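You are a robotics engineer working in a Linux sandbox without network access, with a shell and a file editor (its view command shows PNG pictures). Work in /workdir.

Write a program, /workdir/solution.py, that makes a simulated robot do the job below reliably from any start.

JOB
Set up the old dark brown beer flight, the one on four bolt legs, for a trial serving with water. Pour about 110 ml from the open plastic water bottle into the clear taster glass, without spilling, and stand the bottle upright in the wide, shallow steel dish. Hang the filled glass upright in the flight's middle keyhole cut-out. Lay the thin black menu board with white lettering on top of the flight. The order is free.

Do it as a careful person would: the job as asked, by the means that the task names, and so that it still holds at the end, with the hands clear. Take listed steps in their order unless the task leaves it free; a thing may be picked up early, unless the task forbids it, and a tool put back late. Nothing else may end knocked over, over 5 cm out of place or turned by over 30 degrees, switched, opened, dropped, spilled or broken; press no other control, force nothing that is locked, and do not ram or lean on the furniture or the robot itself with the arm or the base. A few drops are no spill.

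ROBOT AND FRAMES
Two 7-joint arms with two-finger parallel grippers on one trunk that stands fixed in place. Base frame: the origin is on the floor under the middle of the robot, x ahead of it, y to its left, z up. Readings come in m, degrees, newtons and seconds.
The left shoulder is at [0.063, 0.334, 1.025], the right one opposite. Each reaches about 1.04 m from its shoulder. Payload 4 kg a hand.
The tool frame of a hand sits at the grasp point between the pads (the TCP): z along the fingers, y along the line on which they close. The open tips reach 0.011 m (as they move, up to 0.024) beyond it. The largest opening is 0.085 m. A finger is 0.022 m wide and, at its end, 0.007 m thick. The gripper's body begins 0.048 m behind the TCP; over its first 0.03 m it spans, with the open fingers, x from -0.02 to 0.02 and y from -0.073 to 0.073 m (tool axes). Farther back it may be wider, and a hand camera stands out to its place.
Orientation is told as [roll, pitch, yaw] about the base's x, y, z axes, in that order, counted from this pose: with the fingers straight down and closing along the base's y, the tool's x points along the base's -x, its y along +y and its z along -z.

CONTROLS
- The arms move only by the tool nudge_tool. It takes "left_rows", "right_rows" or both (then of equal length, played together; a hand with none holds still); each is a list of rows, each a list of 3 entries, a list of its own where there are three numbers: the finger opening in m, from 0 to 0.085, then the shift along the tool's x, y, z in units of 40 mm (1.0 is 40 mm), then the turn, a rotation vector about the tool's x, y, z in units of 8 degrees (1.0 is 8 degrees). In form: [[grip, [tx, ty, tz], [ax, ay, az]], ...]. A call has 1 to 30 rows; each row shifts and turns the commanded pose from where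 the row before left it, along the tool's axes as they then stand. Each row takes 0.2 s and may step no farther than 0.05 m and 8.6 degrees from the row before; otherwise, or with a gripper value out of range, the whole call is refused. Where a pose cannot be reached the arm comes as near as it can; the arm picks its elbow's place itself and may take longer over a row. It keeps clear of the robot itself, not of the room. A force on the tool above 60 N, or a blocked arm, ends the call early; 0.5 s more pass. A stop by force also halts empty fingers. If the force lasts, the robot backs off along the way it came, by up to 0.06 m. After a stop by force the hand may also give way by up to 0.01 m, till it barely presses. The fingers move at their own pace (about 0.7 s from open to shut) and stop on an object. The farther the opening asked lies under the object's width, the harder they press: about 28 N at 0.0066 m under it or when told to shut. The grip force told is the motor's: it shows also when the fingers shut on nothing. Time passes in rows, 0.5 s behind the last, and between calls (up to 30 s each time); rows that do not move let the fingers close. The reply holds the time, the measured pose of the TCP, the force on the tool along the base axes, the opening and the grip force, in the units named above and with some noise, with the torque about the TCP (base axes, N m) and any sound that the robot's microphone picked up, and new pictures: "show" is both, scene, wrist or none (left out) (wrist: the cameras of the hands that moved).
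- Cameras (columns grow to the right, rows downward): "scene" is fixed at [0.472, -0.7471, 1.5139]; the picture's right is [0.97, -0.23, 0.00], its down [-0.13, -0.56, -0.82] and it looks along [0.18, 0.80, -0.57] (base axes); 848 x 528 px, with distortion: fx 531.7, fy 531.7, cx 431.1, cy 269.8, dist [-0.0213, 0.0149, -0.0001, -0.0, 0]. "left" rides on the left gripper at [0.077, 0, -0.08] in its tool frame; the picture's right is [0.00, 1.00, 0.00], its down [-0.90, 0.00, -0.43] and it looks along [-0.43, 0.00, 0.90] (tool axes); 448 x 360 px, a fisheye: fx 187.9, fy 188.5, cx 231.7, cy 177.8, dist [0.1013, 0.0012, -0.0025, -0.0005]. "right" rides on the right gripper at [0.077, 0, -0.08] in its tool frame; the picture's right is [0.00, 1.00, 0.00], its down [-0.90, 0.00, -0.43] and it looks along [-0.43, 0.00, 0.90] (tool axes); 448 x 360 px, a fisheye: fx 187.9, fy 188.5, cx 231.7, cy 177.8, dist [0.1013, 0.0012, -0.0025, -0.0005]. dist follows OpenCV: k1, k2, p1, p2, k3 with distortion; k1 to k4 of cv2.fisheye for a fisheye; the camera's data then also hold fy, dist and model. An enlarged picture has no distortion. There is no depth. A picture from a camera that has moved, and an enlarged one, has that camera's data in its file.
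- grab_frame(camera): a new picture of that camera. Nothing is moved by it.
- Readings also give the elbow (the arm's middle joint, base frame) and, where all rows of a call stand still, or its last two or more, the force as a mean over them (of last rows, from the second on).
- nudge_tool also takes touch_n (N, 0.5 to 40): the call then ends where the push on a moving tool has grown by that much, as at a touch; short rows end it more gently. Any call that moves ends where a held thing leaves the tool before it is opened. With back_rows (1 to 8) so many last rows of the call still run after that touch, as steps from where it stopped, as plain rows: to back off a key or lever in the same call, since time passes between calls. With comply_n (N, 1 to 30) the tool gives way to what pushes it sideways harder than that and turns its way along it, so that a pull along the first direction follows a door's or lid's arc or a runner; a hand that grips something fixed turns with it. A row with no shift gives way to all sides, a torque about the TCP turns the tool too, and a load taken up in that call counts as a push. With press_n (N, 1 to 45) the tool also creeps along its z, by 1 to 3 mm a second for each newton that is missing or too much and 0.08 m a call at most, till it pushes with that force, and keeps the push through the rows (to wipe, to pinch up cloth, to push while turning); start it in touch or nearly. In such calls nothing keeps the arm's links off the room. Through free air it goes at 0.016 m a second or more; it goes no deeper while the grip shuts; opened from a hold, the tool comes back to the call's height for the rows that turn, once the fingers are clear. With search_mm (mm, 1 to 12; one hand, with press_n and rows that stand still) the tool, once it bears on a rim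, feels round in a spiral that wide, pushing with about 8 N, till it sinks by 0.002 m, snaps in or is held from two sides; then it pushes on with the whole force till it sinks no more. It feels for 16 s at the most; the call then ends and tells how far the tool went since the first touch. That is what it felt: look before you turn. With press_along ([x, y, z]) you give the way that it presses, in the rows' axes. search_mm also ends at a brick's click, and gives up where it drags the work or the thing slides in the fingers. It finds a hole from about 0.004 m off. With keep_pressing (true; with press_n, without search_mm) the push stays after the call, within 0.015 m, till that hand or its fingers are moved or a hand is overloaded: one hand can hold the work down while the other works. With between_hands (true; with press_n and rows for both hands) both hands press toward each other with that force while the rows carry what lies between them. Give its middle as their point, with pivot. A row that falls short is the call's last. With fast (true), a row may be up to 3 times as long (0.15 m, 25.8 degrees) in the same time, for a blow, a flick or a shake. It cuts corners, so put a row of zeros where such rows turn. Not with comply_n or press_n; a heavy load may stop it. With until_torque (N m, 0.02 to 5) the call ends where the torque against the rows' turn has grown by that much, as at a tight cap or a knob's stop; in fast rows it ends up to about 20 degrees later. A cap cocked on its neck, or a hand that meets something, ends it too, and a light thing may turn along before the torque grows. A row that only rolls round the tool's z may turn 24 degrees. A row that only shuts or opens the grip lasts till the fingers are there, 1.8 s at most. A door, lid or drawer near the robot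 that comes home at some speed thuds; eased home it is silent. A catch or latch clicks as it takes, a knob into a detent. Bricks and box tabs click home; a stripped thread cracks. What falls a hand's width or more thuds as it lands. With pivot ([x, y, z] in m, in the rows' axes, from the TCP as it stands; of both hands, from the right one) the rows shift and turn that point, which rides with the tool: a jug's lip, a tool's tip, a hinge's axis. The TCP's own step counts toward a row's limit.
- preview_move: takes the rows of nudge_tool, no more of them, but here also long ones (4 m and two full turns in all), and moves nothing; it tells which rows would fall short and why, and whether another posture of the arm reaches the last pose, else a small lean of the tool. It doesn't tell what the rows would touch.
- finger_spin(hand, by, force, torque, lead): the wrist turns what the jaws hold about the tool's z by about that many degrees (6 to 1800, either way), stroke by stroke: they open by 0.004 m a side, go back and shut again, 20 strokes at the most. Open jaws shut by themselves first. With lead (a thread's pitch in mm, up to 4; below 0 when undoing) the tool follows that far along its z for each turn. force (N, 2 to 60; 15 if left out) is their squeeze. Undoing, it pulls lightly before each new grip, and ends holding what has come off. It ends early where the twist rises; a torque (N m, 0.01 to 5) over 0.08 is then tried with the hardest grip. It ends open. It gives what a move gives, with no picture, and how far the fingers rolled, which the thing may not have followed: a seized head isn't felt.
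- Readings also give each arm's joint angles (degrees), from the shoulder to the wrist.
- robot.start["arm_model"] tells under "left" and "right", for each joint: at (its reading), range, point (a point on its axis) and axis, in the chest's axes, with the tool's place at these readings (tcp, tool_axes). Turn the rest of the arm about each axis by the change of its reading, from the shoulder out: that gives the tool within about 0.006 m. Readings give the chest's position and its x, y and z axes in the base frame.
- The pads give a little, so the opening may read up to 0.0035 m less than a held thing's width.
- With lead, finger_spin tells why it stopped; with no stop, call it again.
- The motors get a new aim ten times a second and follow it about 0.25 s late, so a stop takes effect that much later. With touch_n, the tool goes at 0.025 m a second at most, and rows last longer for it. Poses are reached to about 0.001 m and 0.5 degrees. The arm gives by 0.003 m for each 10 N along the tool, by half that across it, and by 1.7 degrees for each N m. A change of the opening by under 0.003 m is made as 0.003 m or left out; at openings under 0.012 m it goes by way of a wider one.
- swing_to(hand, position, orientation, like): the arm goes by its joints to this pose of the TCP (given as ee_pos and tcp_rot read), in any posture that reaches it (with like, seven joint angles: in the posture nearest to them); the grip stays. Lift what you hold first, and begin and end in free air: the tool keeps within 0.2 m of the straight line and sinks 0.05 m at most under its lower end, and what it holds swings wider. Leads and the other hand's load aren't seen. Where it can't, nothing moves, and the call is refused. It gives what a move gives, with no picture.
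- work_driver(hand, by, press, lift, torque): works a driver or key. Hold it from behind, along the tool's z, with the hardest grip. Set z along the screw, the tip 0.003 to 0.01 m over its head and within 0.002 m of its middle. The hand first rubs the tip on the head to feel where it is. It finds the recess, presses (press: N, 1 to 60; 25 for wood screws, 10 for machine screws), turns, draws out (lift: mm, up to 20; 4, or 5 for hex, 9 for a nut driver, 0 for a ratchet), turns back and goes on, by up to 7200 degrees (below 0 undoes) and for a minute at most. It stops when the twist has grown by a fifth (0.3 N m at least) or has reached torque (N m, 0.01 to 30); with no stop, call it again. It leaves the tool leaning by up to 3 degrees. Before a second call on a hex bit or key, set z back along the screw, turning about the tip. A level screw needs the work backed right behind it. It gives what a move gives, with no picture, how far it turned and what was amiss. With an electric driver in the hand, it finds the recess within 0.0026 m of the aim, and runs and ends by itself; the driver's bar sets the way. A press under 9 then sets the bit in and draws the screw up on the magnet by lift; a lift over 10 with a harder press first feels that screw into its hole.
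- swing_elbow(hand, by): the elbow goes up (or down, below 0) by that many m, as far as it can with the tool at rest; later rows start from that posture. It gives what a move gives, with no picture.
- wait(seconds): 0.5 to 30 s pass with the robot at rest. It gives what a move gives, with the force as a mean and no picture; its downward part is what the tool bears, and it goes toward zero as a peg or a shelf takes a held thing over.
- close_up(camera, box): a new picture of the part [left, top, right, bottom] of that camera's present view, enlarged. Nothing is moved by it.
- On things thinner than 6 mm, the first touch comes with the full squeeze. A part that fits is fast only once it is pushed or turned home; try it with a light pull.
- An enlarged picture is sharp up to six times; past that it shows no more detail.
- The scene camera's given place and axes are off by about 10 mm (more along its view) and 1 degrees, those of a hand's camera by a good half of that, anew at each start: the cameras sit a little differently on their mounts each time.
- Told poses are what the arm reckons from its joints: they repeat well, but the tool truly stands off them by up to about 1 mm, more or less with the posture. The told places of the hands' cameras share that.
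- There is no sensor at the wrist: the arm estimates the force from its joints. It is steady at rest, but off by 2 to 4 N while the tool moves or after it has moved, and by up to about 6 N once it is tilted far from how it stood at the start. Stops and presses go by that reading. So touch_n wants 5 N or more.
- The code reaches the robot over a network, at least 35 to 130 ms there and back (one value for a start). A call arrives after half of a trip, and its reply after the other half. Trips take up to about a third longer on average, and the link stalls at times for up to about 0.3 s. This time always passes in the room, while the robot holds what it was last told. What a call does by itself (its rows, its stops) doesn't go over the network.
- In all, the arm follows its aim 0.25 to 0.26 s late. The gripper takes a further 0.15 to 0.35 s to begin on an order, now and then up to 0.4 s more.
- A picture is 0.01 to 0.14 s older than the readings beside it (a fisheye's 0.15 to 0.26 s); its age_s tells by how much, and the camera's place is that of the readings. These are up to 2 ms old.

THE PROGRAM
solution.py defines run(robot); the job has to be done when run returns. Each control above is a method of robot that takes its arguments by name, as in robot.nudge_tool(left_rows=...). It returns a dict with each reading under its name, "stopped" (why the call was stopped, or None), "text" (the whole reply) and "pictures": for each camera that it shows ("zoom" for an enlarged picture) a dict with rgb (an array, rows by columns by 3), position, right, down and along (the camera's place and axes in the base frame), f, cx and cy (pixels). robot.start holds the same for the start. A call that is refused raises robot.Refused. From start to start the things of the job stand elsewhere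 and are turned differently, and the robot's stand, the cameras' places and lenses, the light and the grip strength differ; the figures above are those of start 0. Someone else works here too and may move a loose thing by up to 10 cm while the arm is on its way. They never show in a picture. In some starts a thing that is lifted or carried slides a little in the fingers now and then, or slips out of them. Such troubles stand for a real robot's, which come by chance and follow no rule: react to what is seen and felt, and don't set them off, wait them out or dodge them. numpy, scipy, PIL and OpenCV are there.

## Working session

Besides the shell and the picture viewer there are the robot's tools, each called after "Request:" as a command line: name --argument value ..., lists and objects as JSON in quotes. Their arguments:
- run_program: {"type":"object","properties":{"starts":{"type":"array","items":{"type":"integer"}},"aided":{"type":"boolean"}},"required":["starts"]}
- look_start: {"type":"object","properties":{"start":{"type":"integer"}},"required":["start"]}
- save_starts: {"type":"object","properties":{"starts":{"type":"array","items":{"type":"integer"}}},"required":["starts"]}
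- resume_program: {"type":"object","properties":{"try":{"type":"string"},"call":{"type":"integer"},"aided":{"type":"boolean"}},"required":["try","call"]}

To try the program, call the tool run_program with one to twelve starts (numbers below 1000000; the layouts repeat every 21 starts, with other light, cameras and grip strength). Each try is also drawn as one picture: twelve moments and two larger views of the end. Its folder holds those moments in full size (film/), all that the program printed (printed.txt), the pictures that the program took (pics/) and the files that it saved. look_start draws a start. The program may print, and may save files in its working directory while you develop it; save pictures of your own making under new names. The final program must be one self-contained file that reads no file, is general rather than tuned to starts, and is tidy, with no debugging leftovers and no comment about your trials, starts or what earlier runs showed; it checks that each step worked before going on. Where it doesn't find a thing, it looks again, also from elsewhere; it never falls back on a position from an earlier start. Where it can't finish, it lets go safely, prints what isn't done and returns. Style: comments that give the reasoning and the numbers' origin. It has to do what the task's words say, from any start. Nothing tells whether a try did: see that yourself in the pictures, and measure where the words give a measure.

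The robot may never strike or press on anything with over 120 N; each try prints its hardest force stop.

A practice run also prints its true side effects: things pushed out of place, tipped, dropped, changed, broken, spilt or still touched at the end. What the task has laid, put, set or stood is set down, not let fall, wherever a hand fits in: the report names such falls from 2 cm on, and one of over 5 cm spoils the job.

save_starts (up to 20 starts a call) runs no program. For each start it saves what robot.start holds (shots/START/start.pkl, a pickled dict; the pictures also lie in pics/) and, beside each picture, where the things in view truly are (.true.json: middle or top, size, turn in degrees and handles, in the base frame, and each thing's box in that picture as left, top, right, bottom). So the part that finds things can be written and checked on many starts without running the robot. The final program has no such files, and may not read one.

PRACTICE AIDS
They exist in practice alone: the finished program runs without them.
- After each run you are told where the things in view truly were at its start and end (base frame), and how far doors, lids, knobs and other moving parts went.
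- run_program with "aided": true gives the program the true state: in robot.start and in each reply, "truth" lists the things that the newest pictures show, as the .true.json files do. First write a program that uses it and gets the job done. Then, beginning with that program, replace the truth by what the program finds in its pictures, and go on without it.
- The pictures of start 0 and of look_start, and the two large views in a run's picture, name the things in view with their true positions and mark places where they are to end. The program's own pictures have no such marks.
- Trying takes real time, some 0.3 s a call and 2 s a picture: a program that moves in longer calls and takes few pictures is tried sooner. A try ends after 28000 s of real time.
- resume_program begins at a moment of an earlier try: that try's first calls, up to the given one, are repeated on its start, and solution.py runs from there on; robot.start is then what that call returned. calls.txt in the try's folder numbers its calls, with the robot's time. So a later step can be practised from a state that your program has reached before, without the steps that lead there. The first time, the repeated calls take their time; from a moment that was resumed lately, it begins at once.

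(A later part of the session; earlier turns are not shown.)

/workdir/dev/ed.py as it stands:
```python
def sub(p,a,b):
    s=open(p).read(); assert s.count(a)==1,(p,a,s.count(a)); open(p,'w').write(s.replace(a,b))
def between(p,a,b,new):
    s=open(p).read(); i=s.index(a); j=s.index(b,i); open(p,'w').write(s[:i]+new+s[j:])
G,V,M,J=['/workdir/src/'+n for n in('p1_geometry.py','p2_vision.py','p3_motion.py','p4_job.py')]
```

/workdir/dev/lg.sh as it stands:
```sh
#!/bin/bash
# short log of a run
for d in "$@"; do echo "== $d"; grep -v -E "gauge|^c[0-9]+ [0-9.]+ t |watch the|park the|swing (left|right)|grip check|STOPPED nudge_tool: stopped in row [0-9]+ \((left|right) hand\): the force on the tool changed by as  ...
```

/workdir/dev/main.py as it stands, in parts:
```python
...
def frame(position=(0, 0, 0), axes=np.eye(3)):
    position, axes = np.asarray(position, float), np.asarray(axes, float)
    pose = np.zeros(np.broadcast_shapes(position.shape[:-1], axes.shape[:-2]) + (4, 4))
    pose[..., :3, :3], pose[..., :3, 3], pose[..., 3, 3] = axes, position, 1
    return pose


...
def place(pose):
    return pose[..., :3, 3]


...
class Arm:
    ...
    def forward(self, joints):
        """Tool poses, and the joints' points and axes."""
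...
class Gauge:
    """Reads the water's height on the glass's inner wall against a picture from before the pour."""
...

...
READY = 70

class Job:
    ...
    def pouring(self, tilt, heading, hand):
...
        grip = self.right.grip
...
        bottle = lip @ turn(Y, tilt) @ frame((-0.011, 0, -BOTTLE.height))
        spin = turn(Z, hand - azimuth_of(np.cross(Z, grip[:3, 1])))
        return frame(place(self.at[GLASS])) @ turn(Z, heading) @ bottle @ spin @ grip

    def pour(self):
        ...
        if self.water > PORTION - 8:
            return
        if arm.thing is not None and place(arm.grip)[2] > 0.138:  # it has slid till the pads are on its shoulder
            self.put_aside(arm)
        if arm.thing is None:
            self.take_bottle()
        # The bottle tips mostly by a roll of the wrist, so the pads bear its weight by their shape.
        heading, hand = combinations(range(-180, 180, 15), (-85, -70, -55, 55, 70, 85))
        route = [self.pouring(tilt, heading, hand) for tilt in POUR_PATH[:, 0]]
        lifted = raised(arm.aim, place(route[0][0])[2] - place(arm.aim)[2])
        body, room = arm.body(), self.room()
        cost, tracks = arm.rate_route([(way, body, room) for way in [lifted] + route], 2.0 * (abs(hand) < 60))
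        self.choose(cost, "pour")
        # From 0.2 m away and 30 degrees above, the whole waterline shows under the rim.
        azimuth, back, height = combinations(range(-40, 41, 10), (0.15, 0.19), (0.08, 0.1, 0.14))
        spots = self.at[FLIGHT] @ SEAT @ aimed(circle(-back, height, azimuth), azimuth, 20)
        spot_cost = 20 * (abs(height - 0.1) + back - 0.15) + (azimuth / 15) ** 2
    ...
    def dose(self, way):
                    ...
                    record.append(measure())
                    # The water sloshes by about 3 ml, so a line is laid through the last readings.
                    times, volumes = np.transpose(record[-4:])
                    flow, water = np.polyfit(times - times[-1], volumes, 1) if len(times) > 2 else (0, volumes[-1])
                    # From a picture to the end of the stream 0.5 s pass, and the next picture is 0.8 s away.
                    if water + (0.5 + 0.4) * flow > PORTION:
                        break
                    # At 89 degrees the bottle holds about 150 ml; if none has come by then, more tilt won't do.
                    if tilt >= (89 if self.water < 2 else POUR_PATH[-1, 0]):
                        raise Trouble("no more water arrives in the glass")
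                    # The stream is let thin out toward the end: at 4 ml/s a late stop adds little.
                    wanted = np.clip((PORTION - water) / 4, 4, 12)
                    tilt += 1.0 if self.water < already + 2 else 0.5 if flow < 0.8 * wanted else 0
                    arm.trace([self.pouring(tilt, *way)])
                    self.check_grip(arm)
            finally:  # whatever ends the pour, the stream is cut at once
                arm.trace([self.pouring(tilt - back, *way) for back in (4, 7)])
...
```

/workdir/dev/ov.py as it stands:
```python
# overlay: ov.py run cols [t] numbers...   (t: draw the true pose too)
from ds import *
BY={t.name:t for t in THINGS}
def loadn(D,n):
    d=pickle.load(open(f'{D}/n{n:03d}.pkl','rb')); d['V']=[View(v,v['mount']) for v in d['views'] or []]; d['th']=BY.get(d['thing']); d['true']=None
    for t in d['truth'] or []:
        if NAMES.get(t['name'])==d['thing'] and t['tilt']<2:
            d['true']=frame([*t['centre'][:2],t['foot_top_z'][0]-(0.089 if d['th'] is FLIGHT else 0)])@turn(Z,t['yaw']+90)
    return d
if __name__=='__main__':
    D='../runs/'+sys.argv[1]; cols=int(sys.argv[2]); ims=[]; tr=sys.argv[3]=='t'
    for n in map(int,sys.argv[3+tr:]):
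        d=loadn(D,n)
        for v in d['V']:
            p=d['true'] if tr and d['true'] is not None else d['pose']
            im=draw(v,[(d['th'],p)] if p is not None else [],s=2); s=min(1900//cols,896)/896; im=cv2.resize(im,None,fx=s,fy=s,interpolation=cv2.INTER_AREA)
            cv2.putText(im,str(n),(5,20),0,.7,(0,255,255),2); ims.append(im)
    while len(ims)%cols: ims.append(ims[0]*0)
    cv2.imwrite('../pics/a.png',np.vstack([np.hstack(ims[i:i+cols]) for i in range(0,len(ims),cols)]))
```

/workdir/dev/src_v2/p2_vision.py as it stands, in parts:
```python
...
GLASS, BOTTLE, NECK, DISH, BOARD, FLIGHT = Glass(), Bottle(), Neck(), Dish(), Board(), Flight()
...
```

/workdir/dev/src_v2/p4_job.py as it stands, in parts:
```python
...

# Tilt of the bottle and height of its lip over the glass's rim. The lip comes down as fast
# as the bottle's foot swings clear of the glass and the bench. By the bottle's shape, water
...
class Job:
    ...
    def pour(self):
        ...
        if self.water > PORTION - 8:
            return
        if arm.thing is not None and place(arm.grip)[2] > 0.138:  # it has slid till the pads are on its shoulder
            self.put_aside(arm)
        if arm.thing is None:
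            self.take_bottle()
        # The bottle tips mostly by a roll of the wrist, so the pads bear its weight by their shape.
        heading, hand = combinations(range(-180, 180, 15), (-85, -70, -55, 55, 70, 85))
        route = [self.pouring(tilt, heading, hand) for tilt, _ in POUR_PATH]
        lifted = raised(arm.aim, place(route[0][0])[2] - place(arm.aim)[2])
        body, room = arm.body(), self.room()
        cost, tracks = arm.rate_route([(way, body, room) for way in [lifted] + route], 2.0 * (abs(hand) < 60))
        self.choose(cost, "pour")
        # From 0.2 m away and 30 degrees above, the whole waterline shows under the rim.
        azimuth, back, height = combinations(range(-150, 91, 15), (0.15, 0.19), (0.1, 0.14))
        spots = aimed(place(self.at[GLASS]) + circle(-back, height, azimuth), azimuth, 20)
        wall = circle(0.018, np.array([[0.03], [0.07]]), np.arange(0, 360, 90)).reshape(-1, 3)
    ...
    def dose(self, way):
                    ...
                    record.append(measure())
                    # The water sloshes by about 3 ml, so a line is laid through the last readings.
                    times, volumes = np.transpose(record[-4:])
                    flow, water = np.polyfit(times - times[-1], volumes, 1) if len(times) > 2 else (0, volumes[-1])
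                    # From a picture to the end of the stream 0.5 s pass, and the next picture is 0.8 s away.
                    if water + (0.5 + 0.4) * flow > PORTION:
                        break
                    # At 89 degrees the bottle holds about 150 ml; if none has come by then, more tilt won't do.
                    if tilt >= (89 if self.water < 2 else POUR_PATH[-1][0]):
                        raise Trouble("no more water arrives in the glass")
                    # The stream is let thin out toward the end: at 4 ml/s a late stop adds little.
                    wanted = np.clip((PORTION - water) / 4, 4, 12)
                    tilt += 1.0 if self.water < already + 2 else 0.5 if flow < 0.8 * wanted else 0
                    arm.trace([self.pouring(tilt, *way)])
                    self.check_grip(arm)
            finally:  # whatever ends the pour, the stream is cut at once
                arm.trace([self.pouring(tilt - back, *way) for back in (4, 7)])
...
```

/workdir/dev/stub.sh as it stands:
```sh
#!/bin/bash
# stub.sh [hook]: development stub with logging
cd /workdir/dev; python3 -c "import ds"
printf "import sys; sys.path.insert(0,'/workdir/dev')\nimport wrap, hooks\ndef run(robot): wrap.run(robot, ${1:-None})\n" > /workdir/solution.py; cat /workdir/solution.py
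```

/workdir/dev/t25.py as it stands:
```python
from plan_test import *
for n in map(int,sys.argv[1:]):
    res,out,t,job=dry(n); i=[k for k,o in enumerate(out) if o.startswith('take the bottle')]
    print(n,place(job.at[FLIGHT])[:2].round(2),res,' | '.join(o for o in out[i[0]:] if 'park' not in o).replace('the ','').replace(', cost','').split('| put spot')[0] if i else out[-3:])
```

```bash
cd /workdir/dev; cat > e1.py <<'EOF'
from ed import *
between(J,"# Tilt of the bottle and height of its lip","READY = 70",'''# The bottle's tilt, its lip's height over the glass's rim, and how far the lip stays short of the
# glass's middle. The hand turns on the spot beside the glass, and the lip comes down as fast as the
# bottle's foot swings clear of the plank. The last 8 mm are for the stream, which curves forward.
POUR_PATH = np.array([(0, 0.195, 0.116), (20, 0.19, 0.079), (45, 0.145, 0.04), (60, 0.095, 0.022),
                      (70, 0.057, 0.008), (77, 0.035, 0.008), (83, 0.025, 0.008), (95, 0.025, 0.008)])
''')
between(J,'''        """The tool's pose with the bottle tilted toward a heading;''',"        bottle = lip @",'''        """The tool's pose with the bottle tilted toward a heading; hand is the fingers' azimuth from it."""
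        grip = self.right.grip
        height, short = (np.interp(tilt, POUR_PATH[:, 0], column) for column in POUR_PATH.T[1:])
        lip = frame((-short, 0, GLASS.height + height))
''')
sub(J,"for tilt, _ in POUR_PATH]","for tilt in POUR_PATH[:, 0]]")
sub(J,"POUR_PATH[-1][0]","POUR_PATH[-1, 0]")
EOF
python3 e1.py; python3 -c "import ds"; (python3 t25.py 0 1 2 3 4 5 6 7 8 9 10 > /tmp/a.txt &  python3 t25.py 11 12 13 14 15 16 17 18 19 20 > /tmp/b.txt; wait); cat /tmp/a.txt /tmp/b.txt | sed -E 's/joints \[[^]]*\]//; s/width [0-9.]+ force [0-9.]+ \| //' | cut -c1-330
```

```text
0 [0.78 0.1 ] ok take bottle: 24 of 80 2.7 | grip az -31 pitch 20  | pour: 10 of 144 2.0 | watch glass: 30 of 54 0.6 | watch glass: 94 of 7776 10.4 | route cost 4.8; watch az -30 pitch 20 at [0.62 0.18 1.01] cost 5.6 | pour heading 105 hand -85 | put bottle down: 38 of 171 2.4 
1 [0.83 0.15] ok take bottle: 40 of 80 1.4 | grip az 11 pitch 20  | pour: 14 of 144 9.9 | watch glass: 45 of 54 0.4 | watch glass: 115 of 7776 11.2 | route cost 9.9; watch az -10 pitch 20 at [0.65 0.18 0.99] cost 1.4 | pour heading 120 hand -70 | put bottle down: 87 of 171 1.9 
2 [0.83 0.1 ] ok take bottle: 45 of 80 1.5 | grip az -3 pitch 20  | pour: 16 of 144 2.8 | watch glass: 42 of 54 0.5 | watch glass: 70 of 7776 11.3 | route cost 10.3; watch az -10 pitch 20 at [0.65 0.13 1.01] cost 1.0 | pour heading 120 hand -70 | put bottle down: 90 of 171 2.0 
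3 [0.78 0.1 ] ok take bottle: 62 of 80 1.9 | grip az 39 pitch 20  | pour: 13 of 144 0.4 | watch glass: 51 of 54 0.6 | watch glass: 143 of 7776 3.7 | route cost 2.6; watch az 0 pitch 20 at [0.6  0.1  1.01] cost 1.1 | pour heading 120 hand -55 | put bottle down: 53 of 171 1.7 
4 [0.73 0.1 ] ok take bottle: 43 of 80 2.5 | grip az 4 pitch 20  | pour: 25 of 144 1.4 | watch glass: 42 of 54 0.7 | watch glass: 60 of 7776 13.1 | route cost 4.4; watch az -40 pitch 20 at [0.59 0.2  0.99] cost 8.7 | pour heading 105 hand -85 | put bottle down: 71 of 171 2.5 
5 [0.78 0.1 ] ok take bottle: 36 of 80 1.7 | grip az -17 pitch 20  | pour: 10 of 144 1.6 | watch glass: 36 of 54 0.6 | watch glass: 98 of 7776 10.4 | route cost 4.7; watch az -30 pitch 20 at [0.62 0.18 1.01] cost 5.6 | pour heading 105 hand -85 | put bottle down: 37 of 171 2.5 
6 [0.78 0.15] ok take bottle: 36 of 80 1.8 | grip az -24 pitch 20  | pour: 13 of 144 0.5 | watch glass: 36 of 54 0.4 | watch glass: 69 of 7776 9.5 | route cost 4.0; watch az -30 pitch 20 at [0.62 0.22 0.99] cost 5.5 | pour heading 90 hand -70 | put bottle down: 40 of 171 2.6 
7 [0.83 0.1 ] ok take bottle: 37 of 80 1.3 | grip az 4 pitch 20  | pour: 15 of 144 4.4 | watch glass: 42 of 54 0.5 | watch glass: 123 of 7776 13.1 | route cost 4.5; watch az -40 pitch 20 at [0.69 0.2  0.99] cost 8.5 | pour heading 90 hand -85 | put bottle down: 78 of 171 2.3 
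8 [0.83 0.15] ok take bottle: 40 of 80 3.2 | grip az 46 pitch 20  | pour: 11 of 144 0.5 | watch glass: 54 of 54 0.4 | watch glass: 126 of 7776 3.6 | route cost 0.9; watch az -20 pitch 20 at [0.66 0.2  0.99] cost 2.7 | pour heading 105 hand -70 | put bottle down: 87 of 171 2.6 
9 [0.78 0.15] ok take bottle: 55 of 80 2.0 | grip az 11 pitch 20  | pour: 22 of 144 2.4 | watch glass: 42 of 54 0.4 | watch glass: 47 of 7776 11.7 | route cost 2.4; watch az -40 pitch 20 at [0.61 0.27 0.99] cost 9.3 | pour heading 90 hand -85 | put bottle down: 78 of 171 2.1 
10 [0.83 0.15] ok take bottle: 58 of 80 0.8 | grip az 18 pitch 20  | pour: 18 of 144 7.4 | watch glass: 45 of 54 0.4 | watch glass: 60 of 7776 11.5 | route cost 9.0; watch az -20 pitch 20 at [0.66 0.2  1.01] cost 2.3 | pour heading 105 hand -70 | put bottle down: 82 of 171 11.3 
11 [0.78 0.15] ok take bottle: 40 of 80 2.4 | grip az 39 pitch 20  | pour: 21 of 144 0.5 | watch glass: 51 of 54 0.4 | watch glass: 96 of 7776 6.1 | route cost 4.7; watch az 0 pitch 20 at [0.6  0.15 0.99] cost 1.4 | pour heading 120 hand -55 | put bottle down: 78 of 171 1.7 
12 [0.78 0.15] ok take bottle: 41 of 80 1.4 | grip az 11 pitch 20  | pour: 19 of 144 2.6 | watch glass: 45 of 54 0.4 | watch glass: 83 of 7776 11.9 | route cost 2.6; watch az -40 pitch 20 at [0.61 0.27 0.99] cost 9.3 | pour heading 90 hand -85 | put bottle down: 76 of 171 2.1 
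13 [0.78 0.15] ok take bottle: 28 of 80 2.0 | grip az -38 pitch 20  | pour: 11 of 144 1.4 | watch glass: 18 of 54 0.5 | watch glass: 67 of 7776 9.1 | route cost 1.9; watch az -30 pitch 20 at [0.59 0.24 1.01] cost 7.2 | pour heading 90 hand -70 | put bottle down: 43 of 171 2.2 
14 [0.78 0.2 ] ok take bottle: 38 of 80 1.3 | grip az 18 pitch 20  | pour: 15 of 144 8.6 | watch glass: 48 of 54 0.7 | watch glass: 107 of 7776 13.9 | route cost 10.0; watch az -20 pitch 20 at [0.61 0.25 1.05] cost 3.7 | pour heading 120 hand -70 | put bottle down: 87 of 171 2.3 
15 [0.78 0.2 ] ok take bottle: 44 of 80 1.0 | grip az -17 pitch 20  | pour: 14 of 144 0.8 | watch glass: 36 of 54 0.7 | watch glass: 39 of 7776 6.3 | route cost 0.8; watch az -30 pitch 20 at [0.62 0.28 0.99] cost 5.5 | pour heading 90 hand -70 | put bottle down: 78 of 171 2.2 
16 [0.78 0.2 ] ok take bottle: 37 of 80 1.6 | grip az 4 pitch 20  | pour: 17 of 144 3.1 | watch glass: 42 of 54 0.7 | watch glass: 124 of 7776 10.6 | route cost 5.5; watch az -30 pitch 20 at [0.62 0.28 1.01] cost 5.1 | pour heading 105 hand -85 | put bottle down: 118 of 171 2.9 
17 [0.73 0.1 ] ok take bottle: 43 of 80 2.3 | grip az -3 pitch 20  | pour: 24 of 144 1.4 | watch glass: 42 of 54 0.7 | watch glass: 64 of 7776 12.5 | route cost 3.8; watch az -40 pitch 20 at [0.59 0.2  0.99] cost 8.7 | pour heading 105 hand -85 | put bottle down: 76 of 171 2.4 
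18 [0.78 0.15] ok take bottle: 46 of 80 1.1 | grip az -17 pitch 20  | pour: 15 of 144 0.5 | watch glass: 36 of 54 0.4 | watch glass: 69 of 7776 9.8 | route cost 0.5; watch az -40 pitch 20 at [0.61 0.27 1.01] cost 8.9 | pour heading 75 hand -70 | put bottle down: 38 of 171 2.1 
19 [0.78 0.1 ] ok take bottle: 28 of 80 2.0 | grip az -38 pitch 20  | pour: 10 of 144 0.4 | watch glass: 21 of 54 0.6 | watch glass: 70 of 7776 11.8 | route cost 2.4; watch az -40 pitch 20 at [0.61 0.22 0.99] cost 9.3 | pour heading 90 hand -85 | put bottle down: 55 of 171 2.2 
20 [0.78 0.1 ] ok take bottle: 40 of 80 1.4 | grip az -3 pitch 20  | pour: 21 of 144 1.7 | watch glass: 42 of 54 0.6 | watch glass: 70 of 7776 11.3 | route cost 5.6; watch az -30 pitch 20 at [0.62 0.18 1.01] cost 5.6 | pour heading 105 hand -85 | put bottle down: 101 of 171 2.4 
```

```bash
cd /workdir/dev; ./stub.sh
```

```text
import sys; sys.path.insert(0,'/workdir/dev')
import wrap, hooks
def run(robot): wrap.run(robot, None)
```

Request:
run_program --starts '[3,4]' --aided true

```text
start 3: the program ran to its end; ended at 345 s after 237 calls; force stops 0; side effects: none; picture: runs/027_start3/film.png
truly, at the start (base frame, m): water bottle middle [0.693, -0.116, 0.966], turned 135.0 degrees; taster glass middle [0.562, -0.024, 0.913], turned 34.0 degrees; steel parts dish middle [0.466, -0.237, 0.881], turned 27.0 degrees; old beer flight second keyhole top [0.752, 0.1, 0.906], turned -90.0 degrees; menu board middle [0.55, 0.18, 0.881], turned -90.0 degrees; old beer flight middle [0.783, 0.1, 0.959], turned -90.0 degrees; cherry offcut middle [0.55, 0.18, 0.87], turned -90.0 degrees; work light button middle [0.66, 0.418, 1.153], slid to -0.0 (shut 0.0, open 0.002)
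truly, at the end (base frame, m): water bottle middle [0.463, -0.234, 0.98], turned 162.0 degrees; taster glass middle [0.751, 0.1, 0.963], turned 40.0 degrees; steel parts dish middle [0.466, -0.237, 0.881], turned 27.0 degrees; old beer flight second keyhole top [0.751, 0.1, 0.906], turned -90.0 degrees; menu board middle [0.818, 0.099, 0.97], turned -90.0 degrees; old beer flight middle [0.783, 0.1, 0.959], turned -90.0 degrees; work light button middle [0.66, 0.418, 1.153], slid to -0.0 (shut 0.0, open 0.002); lid middle [0.5, -0.43, 0.866], turned -90.0 degrees; cherry offcut middle [0.55, 0.18, 0.87], turned -90.0 degrees; oak flight board middle [0.78, -0.4, 0.975], turned -90.0 degrees; grimy carriage bolt middle [0.727, 0.235, 0.917], turned -90.0 degrees
truly, parts that move: work light button slides from 0 (shut) to 2 (open) mm: -0 at the start, -0 to -0 on the way, -0 at the end; first toolbox latch turns from 0 (shut) to 80 (open) degrees: -0 at the start, -0 to -0 on the way, -0 at the end; second toolbox latch turns from 0 (shut) to 80 (open) degrees: -0 at the start, -0 to -0 on the way, -0 at the end; top tool drawer slides from 0 (shut) to 360 (open) mm: 0 at the start, 0 to 0 on the way, 0 at the end; middle tool drawer slides from 0 (shut) to 360 (open) mm: 0 at the start, 0 to 0 on the way, 0 at the end; toolbox lid turns from 0 (shut) to 100 (open) degrees: -0 at the start, -0 to -0 on the way, -0 at the end; toolbox handle turns from 0 (shut) to 90 (open) degrees: -0 at the start, -0 to -0 on the way, -0 at the end; top supply drawer slides from 0 (shut) to 360 (open) mm: 0 at the start, 0 to 0 on the way, 0 at the end
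Trouble while trying to hang the glass: the glass is no longer where it was.
Done, with 135 ml in the glass.

start 4: the program ran to its end; ended at 330 s after 211 calls; force stops 0; side effects: none; picture: runs/027_start4/film.png
truly, at the start (base frame, m): water bottle middle [0.721, -0.126, 0.966], turned 81.0 degrees; taster glass middle [0.419, -0.111, 0.913], turned 69.0 degrees; steel parts dish middle [0.458, -0.283, 0.881], turned -51.0 degrees; old beer flight second keyhole top [0.702, 0.1, 0.906], turned -90.0 degrees; menu board middle [0.5, 0.18, 0.881], turned -90.0 degrees; old beer flight middle [0.733, 0.1, 0.959], turned -90.0 degrees; cherry offcut middle [0.5, 0.18, 0.87], turned -90.0 degrees; grimy carriage bolt middle [0.677, 0.234, 0.917], turned -90.0 degrees; small-headed carriage bolt middle [0.675, -0.033, 0.917], turned -90.0 degrees; lid middle [0.45, -0.43, 0.866], turned -90.0 degrees
truly, at the end (base frame, m): water bottle middle [0.458, -0.282, 0.98], turned 120.0 degrees; taster glass middle [0.701, 0.1, 0.962], turned 97.0 degrees; steel parts dish middle [0.458, -0.283, 0.881], turned -51.0 degrees; old beer flight second keyhole top [0.702, 0.1, 0.906], turned -90.0 degrees; menu board middle [0.768, 0.101, 0.97], turned -90.0 degrees; old beer flight middle [0.733, 0.1, 0.959], turned -90.0 degrees; lid middle [0.45, -0.43, 0.866], turned -90.0 degrees; cherry offcut middle [0.5, 0.18, 0.87], turned -90.0 degrees; grimy carriage bolt middle [0.677, 0.235, 0.917], turned -90.0 degrees; oak flight board middle [0.73, -0.4, 0.975], turned -90.0 degrees; assembly cradle middle [0.73, -0.4, 0.912], turned -90.0 degrees
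truly, parts that move: work light button slides from 0 (shut) to 2 (open) mm: -0 at the start, -0 to -0 on the way, -0 at the end; first toolbox latch turns from 0 (shut) to 80 (open) degrees: -0 at the start, -0 to -0 on the way, -0 at the end; toolbox handle turns from 0 (shut) to 90 (open) degrees: -0 at the start, -0 to -0 on the way, -0 at the end; second toolbox latch turns from 0 (shut) to 80 (open) degrees: -0 at the start, -0 to -0 on the way, -0 at the end; top tool drawer slides from 0 (shut) to 360 (open) mm: 0 at the start, 0 to 0 on the way, 0 at the end; middle tool drawer slides from 0 (shut) to 360 (open) mm: 0 at the start, 0 to 0 on the way, 0 at the end; toolbox lid turns from 0 (shut) to 100 (open) degrees: -0 at the start, -0 to -0 on the way, -0 at the end; top supply drawer slides from 0 (shut) to 360 (open) mm: 0 at the start, 0 to 0 on the way, 0 at the end
Trouble while trying to pour the water: the bottle has slid by 0.015 m in the fingers.
Done, with 110 ml in the glass.
```

```bash
cd /workdir/dev; ./lg.sh 027_start3 | tail -60; grep gauge ../runs/027_start3/log.txt | awk '{printf "%s%s:%s(%s,%s) ", $3,"",$5,$7,$9}'; echo;  grep gauge ../runs/027_start4/log.txt | awk '{printf "%s%s:%s(%s,%s) ", $3,"",$5,$7,$9}'; ./lg.sh 027_start4 | tail -1
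```

```text
c37 94.1 put spot 5 level 0.14 swerve 0.00 az -54 lean 20
c38 100.9 route cost 0.0; watch az 20 pitch 45 at [0.61 0.04 1.17] cost 0.7
c42 105.7 [8] detect flight at 0.862: 0.71 / 0.48 err [-1.6 -0.4 2.4] tilt 0
c45 111.2 down: aim 0.0000 real 0.0010 force [1.2, -0.6, -0.7]
c49 115.3 [9] detect menu board at 0.971: 1.30 / 1.10 err [-1.3 -0.5 2.4] tilt 0
c51 120.2 take the glass: 42 of 60, cost 1.2
c51 120.2 grip az -50 pitch 35 
c55 127.7 [10] detect glass at 0.862: 0.18 / 0.10 err [ 3.6 -77.4 1.9] tilt 0
c55 127.7 Trouble while trying to hang the glass: the glass is no longer where it was.
c56 130.1 look for the glass: 62 of 117, cost 0.4
c60 133.5 look for the glass: 62 of 117, cost 1.2
c66 144.7 look for the glass: 62 of 117, cost 1.7
c70 148.0 [11] detect glass at 0.862: 0.73 / 0.24 err [-1.4 -0.8 1.9] tilt 0
c70 148.0 take the glass: 41 of 60, cost 0.9
c70 148.0 grip az 0 pitch 25 
c74 154.6 [12] detect glass at 0.862: 1.09 / 0.00 err [-2.8 -0.8 1.9] tilt 0
c77 156.9 [13] detect glass at 0.862: 0.99 / 0.00 err [-2.2 -0.4 1.9] tilt 0
c79 160.7 width 0.0647 force 39.9
c80 162.4 put the glass down: 61 of 117, cost 2.2
c80 162.4 put spot 8 level 0.14 swerve 0.00 az -0 lean 0
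c81 168.4 route cost 0.0; watch az 80 pitch 30 at [ 0.74 -0.16 1.17] cost 1.4
c85 175.4 [14] detect flight at 0.862: 0.71 / 0.40 err [-1. -0.7 2.4] tilt 0
c88 177.3 glass score 0.78
c88 177.3 [15] in hand glass shift [-0.8 0.6 2. ] turn 1.0 width 0.0647 err [-0.2 0.1 1.1] tilt 0
c92 182.3 glass score 0.69
c92 182.3 [16] in hand glass shift [ 0. 0. -0.2] turn 0.0 width 0.0647 err [-0.6 -0.6 0.8] tilt 1
c94 186.6 down: aim -0.0020 real 0.0005 force [-1.3, -0.4, 1.6]
c98 191.7 [17] detect glass at 0.911: 0.75 / 0.00 err [-0.5 -0.7 0.9] tilt 1
c101 204.3 take the bottle: 61 of 80, cost 1.9
c101 204.3 grip az 39 pitch 20 
c105 213.8 [18] detect bottle at 0.862: 0.91 / 0.41 err [ 0.6 -1.8 2.9] tilt 0
c108 216.3 [19] detect bottle at 0.862: 0.90 / 0.00 err [ 0.4 -2. 2.9] tilt 0
c111 218.4 [20] detect bottle at 0.862: 0.72 / 0.00 err [-0.6 -2.4 2.9] tilt 0
c113 222.0 width 0.0597 force 39.6
c114 223.7 pour: 13 of 144, cost 0.4
c114 223.7 route cost 2.6; watch az 0 pitch 20 at [0.6 0.1 1.01] cost 1.1
c120 235.5 [21] detect glass at 0.911: 0.73 / 0.00 err [-0.9 -0.7 0.9] tilt 1
c120 235.5 pour heading 120 hand -55
c124 241.3 ring 0.99 neck 0.44
c124 241.3 [22] in hand bottle shift [ 0. -0.2 4.8] turn 3.0 width 0.0597 err [0. 2.5 1.1] tilt 0
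c125 241.3 [23] detect glass at 0.911: 0.75 / 0.00 err [-0.5 -0.8 0.9] tilt 1
c130 248.6 ring 1.00 neck 0.39
c130 248.6 [24] in hand bottle shift [-0.4 1.3 -0.5] turn 1.0 width 0.0597 err [1. 1.2 1.4] tilt 43
c131 248.6 [25] detect glass at 0.911: 0.77 / 0.00 err [-0.9 -0.8 0.9] tilt 1
c136 253.8 ring 1.00 neck 0.41
c136 253.8 [26] in hand bottle shift [-0.7 0.4 1.1] turn 1.0 width 0.0597 err [2.2 0.9 1.4] tilt 69
c137 253.8 [27] detect glass at 0.911: 0.73 / 0.00 err [-0.9 -0.8 0.9] tilt 1
c216 305.9 put the bottle down: 53 of 171, cost 1.7
c216 305.9 put spot 11 level 0.14 swerve 0.00 az 65 lean 0
c218 315.0 route cost 0.0; watch az -40 pitch 30 at [ 0.27 -0.07 1.17] cost 2.1
c222 322.5 [63] detect dish at 0.862: 1.15 / 0.80 err [-2. 1.6 2.4] tilt 0
c225 323.6 ring 1.00 neck 0.54
c225 323.6 [64] in hand bottle shift [ 0.2 -1. -2.3] turn 0.5 width 0.0597 err [ 1.2 -1.3 0. ] tilt 1
c229 327.6 ring 1.00 neck 0.35
c229 327.6 [65] in hand bottle shift [1.1 1. 1.8] turn 1.5 width 0.0597 err [2.4 0.3 0.8] tilt 1
c231 332.4 down: aim -0.0022 real -0.0022 force [-0.6, -2.4, 3.5]
c235 337.5 [66] detect bottle at 0.877: 0.64 / 0.00 err [-0. -4. 3.9] tilt 0
c237 345.4 Done, with 135 ml in the glass.
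c237 345.4 end cpu 54
82/0.6 83/7.6 83.5/25.5 83.5/38.6 83.5/47.3 83.5/51.4 83.5/54.3 84/57.2 84.5/66.1 85/71.5 85.5/80.2 85.5/83.5 85.5/92.7 85.5/95.3 85.5/97.9 85.5/48.0 86/104.1 86.5/48.0 87/48.0 87.5/123.7 87.5/130.5 87.5/135.5 
[28]:0.0(0.0011,0.0012) [29]:0.0(0.0015,0.0015) [30]:115.1(0.0008,0.0011) [31]:159.4(0.0007,0.0017) [32]:169.3(0.0008,-0.0006) [33]:39.9(0.0009,-0.0006) [34]:109.6(0.0008,0.0014) [35]:0.0(0.0012,0.0013) [36]:169.3(0.0006,-0.0007) [37]:134.5(-0.0002,-0.0026) [38]:60.1(0.0012,0.0001) [39]:0.0(0.0018,0.0018) [40]:60.1(0.0011,0.0006) [41]:0.6(0.0022,0.0235) [42]:7.6(0.0049,-0.0069) [43]:25.5(0.0204,-0.0036) [44]:38.6(0.0298,0.0083) [45]:47.3(0.0262,0.0141) [46]:51.4(0.0323,-0.0043) [47]:54.3(0.0291,-0.0071) [48]:57.2(0.0273,-0.0122) [49]:66.1(0.0401,0.0111) [50]:71.5(0.0341,0.0070) [51]:80.2(0.0271,0.0117) [52]:83.5(0.0286,0.0101) [53]:92.7(0.0190,-0.0032) [54]:95.3(0.0195,-0.0007) [55]:97.9(0.0174,-0.0066) [56]:48.0(-0.0024,0.0324) [57]:104.1(0.0107,-0.0124) [58]:48.0(-0.0024,0.0293) [59]:48.0(-0.0018,0.0276) [60]:123.7(0.0296,-0.0189) [61]:130.5(0.0251,0.0024) [62]:135.5(0.0267,0.0488) 
[28]:12.9(0.0006,0.0004) [29]:2.1(0.0007,-0.0000) [30]:1.6(0.0007,-0.0008) [31]:1.6(0.0008,-0.0002) [32]:1.1(0.0010,0.0000) [33]:16.2(0.0009,0.0003) [34]:1.6(0.0009,-0.0002) [35]:2.1(0.0013,0.0002) [36]:154.1(0.0006,-0.0008) [37]:1.6(0.0005,-0.0004) [38]:16.8(0.0006,0.0001) [39]:15.1(0.0007,0.0002) [40]:14.0(0.0010,0.0004) [41]:1.6(0.0011,-0.0003) [42]:19.6(0.0010,0.0007) [43]:1.6(0.0006,-0.0026) [44]:2.6(0.0006,-0.0021) [45]:20.8(0.0012,-0.0029) [46]:6.6(-0.0002,0.0121) [47]:14.0(0.0003,0.0078) [48]:68.4(0.0312,-0.0022) [49]:88.5(0.0316,-0.0017) [50]:97.9(0.0435,0.0014) [51]:101.5(0.0351,-0.0044) [52]:101.5(0.0320,-0.0075) [53]:106.8(0.0319,-0.0038) [54]:110.5(0.0477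,0.0021) 89/68.4 89/88.5 89/97.9 88/101.5 88/101.5 88.5/106.8 88.5/110.5 
```

View /workdir/runs/027_start3/film.png

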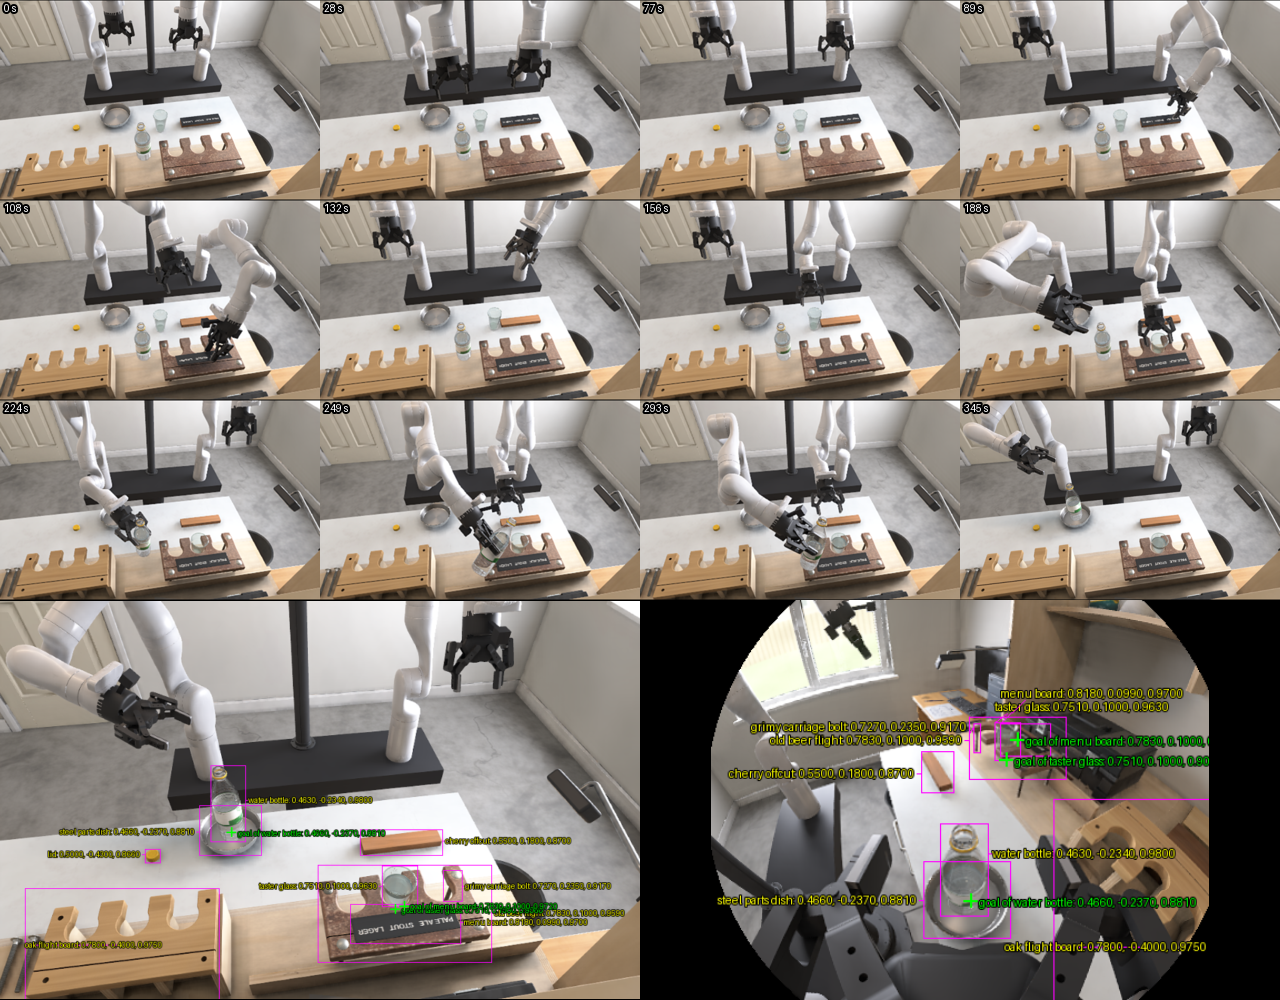

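```bash
cd /workdir/dev; cat > g1.py <<'EOF'
# montage of gauge pictures and their unrolled differences: g1.py run ref numbers...
from ov import *
D='../runs/'+sys.argv[1]; ref=loadn(D,int(sys.argv[2])); pose=ref['at']['glass']; g=Gauge(pose,ref['V'][0]); ims=[]
for n in map(int,sys.argv[3:]):
    v=loadn(D,n)['V'][0]; im=v.rgb[:,:,::-1].copy(); h,w=im.shape[:2]
    im=cv2.resize(im,(460,int(460*h/w)))
    d=cv2.resize(np.clip(128+300*(v.log-ref['V'][0].log).mean(2),0,255).astype(np.uint8),im.shape[1::-1])
    cv2.putText(im,str(n),(5,20),0,.7,(0,255,255),2)
    ims.append(np.vstack([im,np.dstack([d]*3)]))
cv2.imwrite('../pics/a.png',np.hstack(ims)); print(v.rgb.shape,v.f,place(v.pose)-place(pose))
EOF
python3 g1.py 027_start3 28 28 48 56 59; cp ../pics/a.png ../pics/b.png; python3 g1.py 027_start4 28 46 47 48 54
```

```text
(448, 448, 3) 741.6 [-0.1997 -0.0024  0.1947]
(448, 448, 3) 643.9 [-0.1574  0.1303  0.1807]
```

View /workdir/pics/b.png

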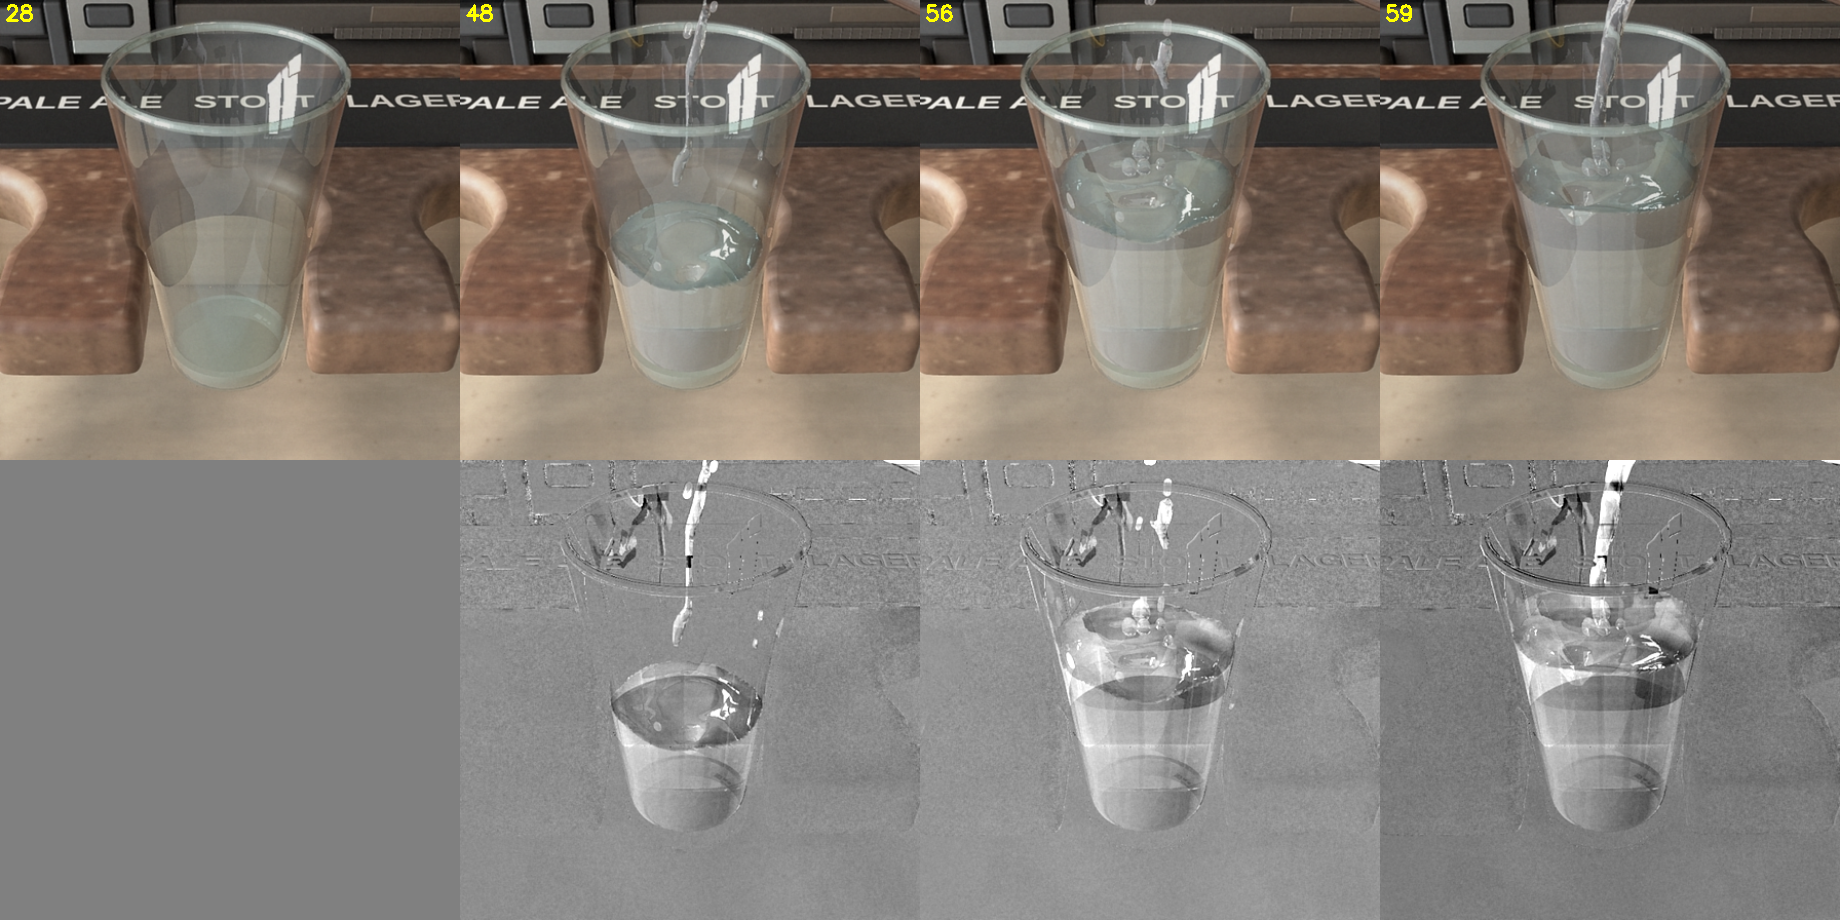

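View /workdir/pics/a.png

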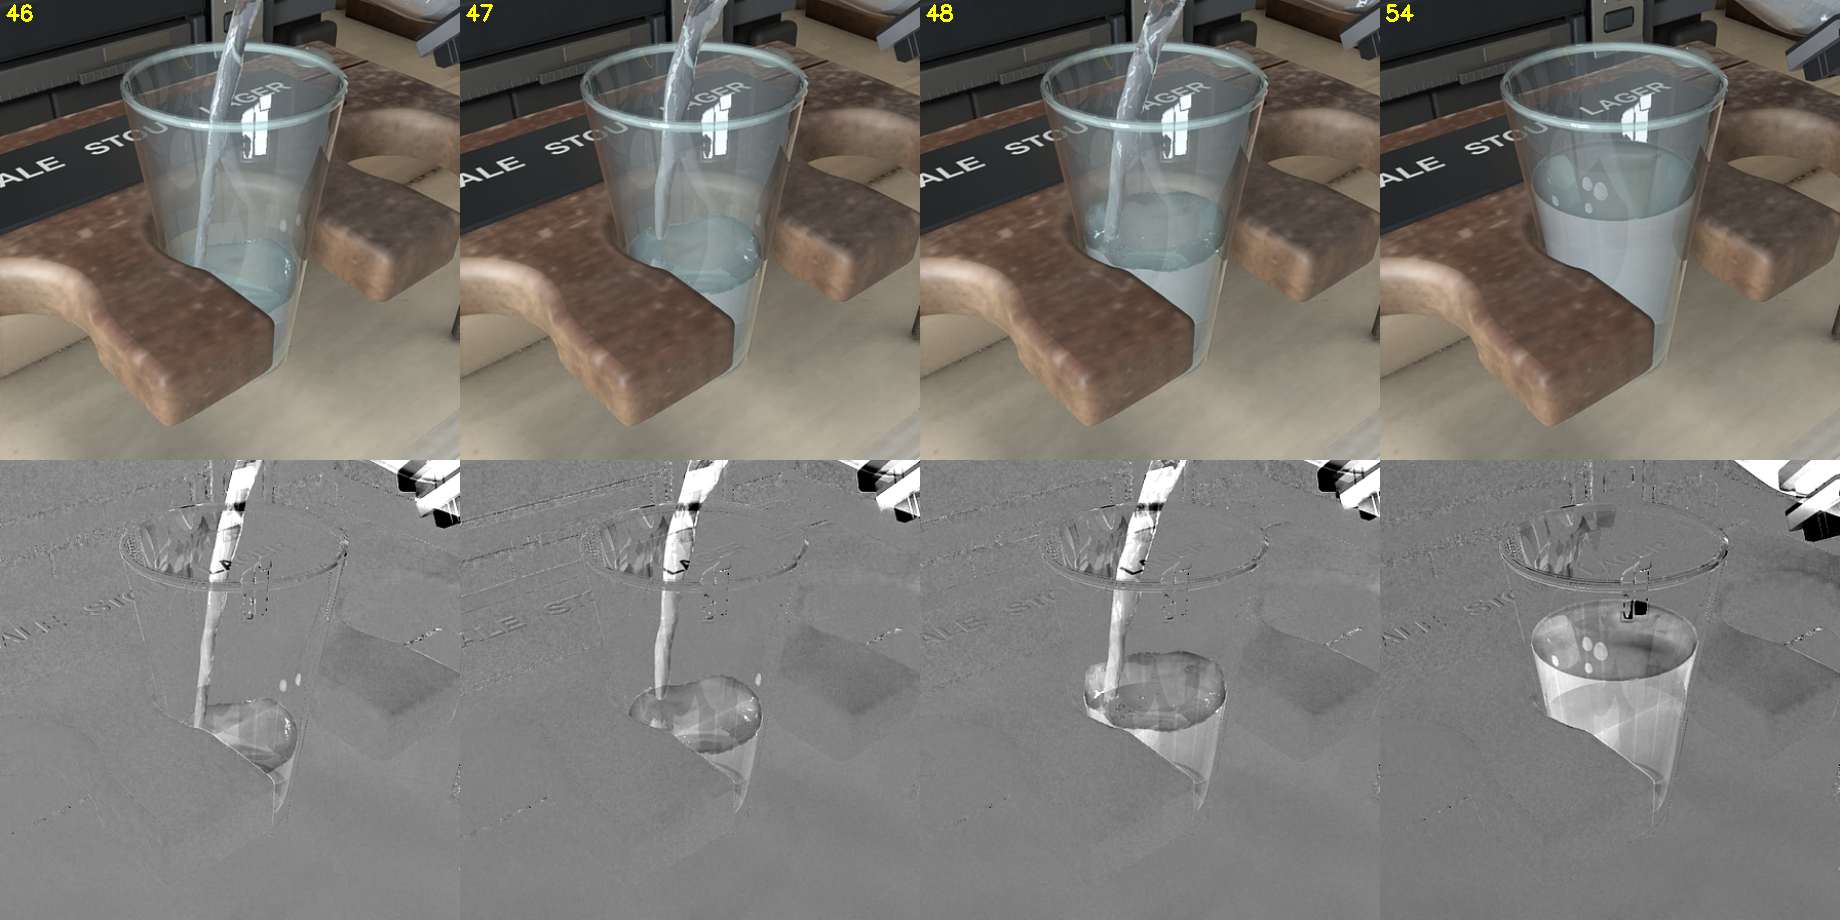

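```bash
cd /workdir/dev; cat > g2.py <<'EOF'
# chroma of gauge pictures: g2.py run ref numbers...
from ov import *
D='../runs/'+sys.argv[1]; ref=loadn(D,int(sys.argv[2])); ims=[]
def ch(v): return cv2.GaussianBlur((v.log[...,1]+v.log[...,2])/2-v.log[...,0],(0,0),1.5)
for n in map(int,sys.argv[3:]):
    v=loadn(D,n)['V'][0]; im=v.rgb[:,:,::-1].copy()
    a=np.clip(128+700*ch(v),0,255).astype(np.uint8); d=np.clip(128+700*(ch(v)-ch(ref['V'][0])),0,255).astype(np.uint8)
    cv2.putText(im,str(n),(75,20),0,.7,(0,255,255),2)
    ims.append(np.vstack([im[:400,70:-70],np.dstack([a]*3)[:400,70:-70],np.dstack([d]*3)[:400,70:-70]]))
cv2.imwrite('../pics/a.png',np.hstack(ims))
EOF
python3 g2.py 027_start3 28 28 42 48 56 59 62; cp ../pics/a.png ../pics/b.png; python3 g2.py 027_start4 28 28 45 46 48 50 54
```

```text
(no output)
```

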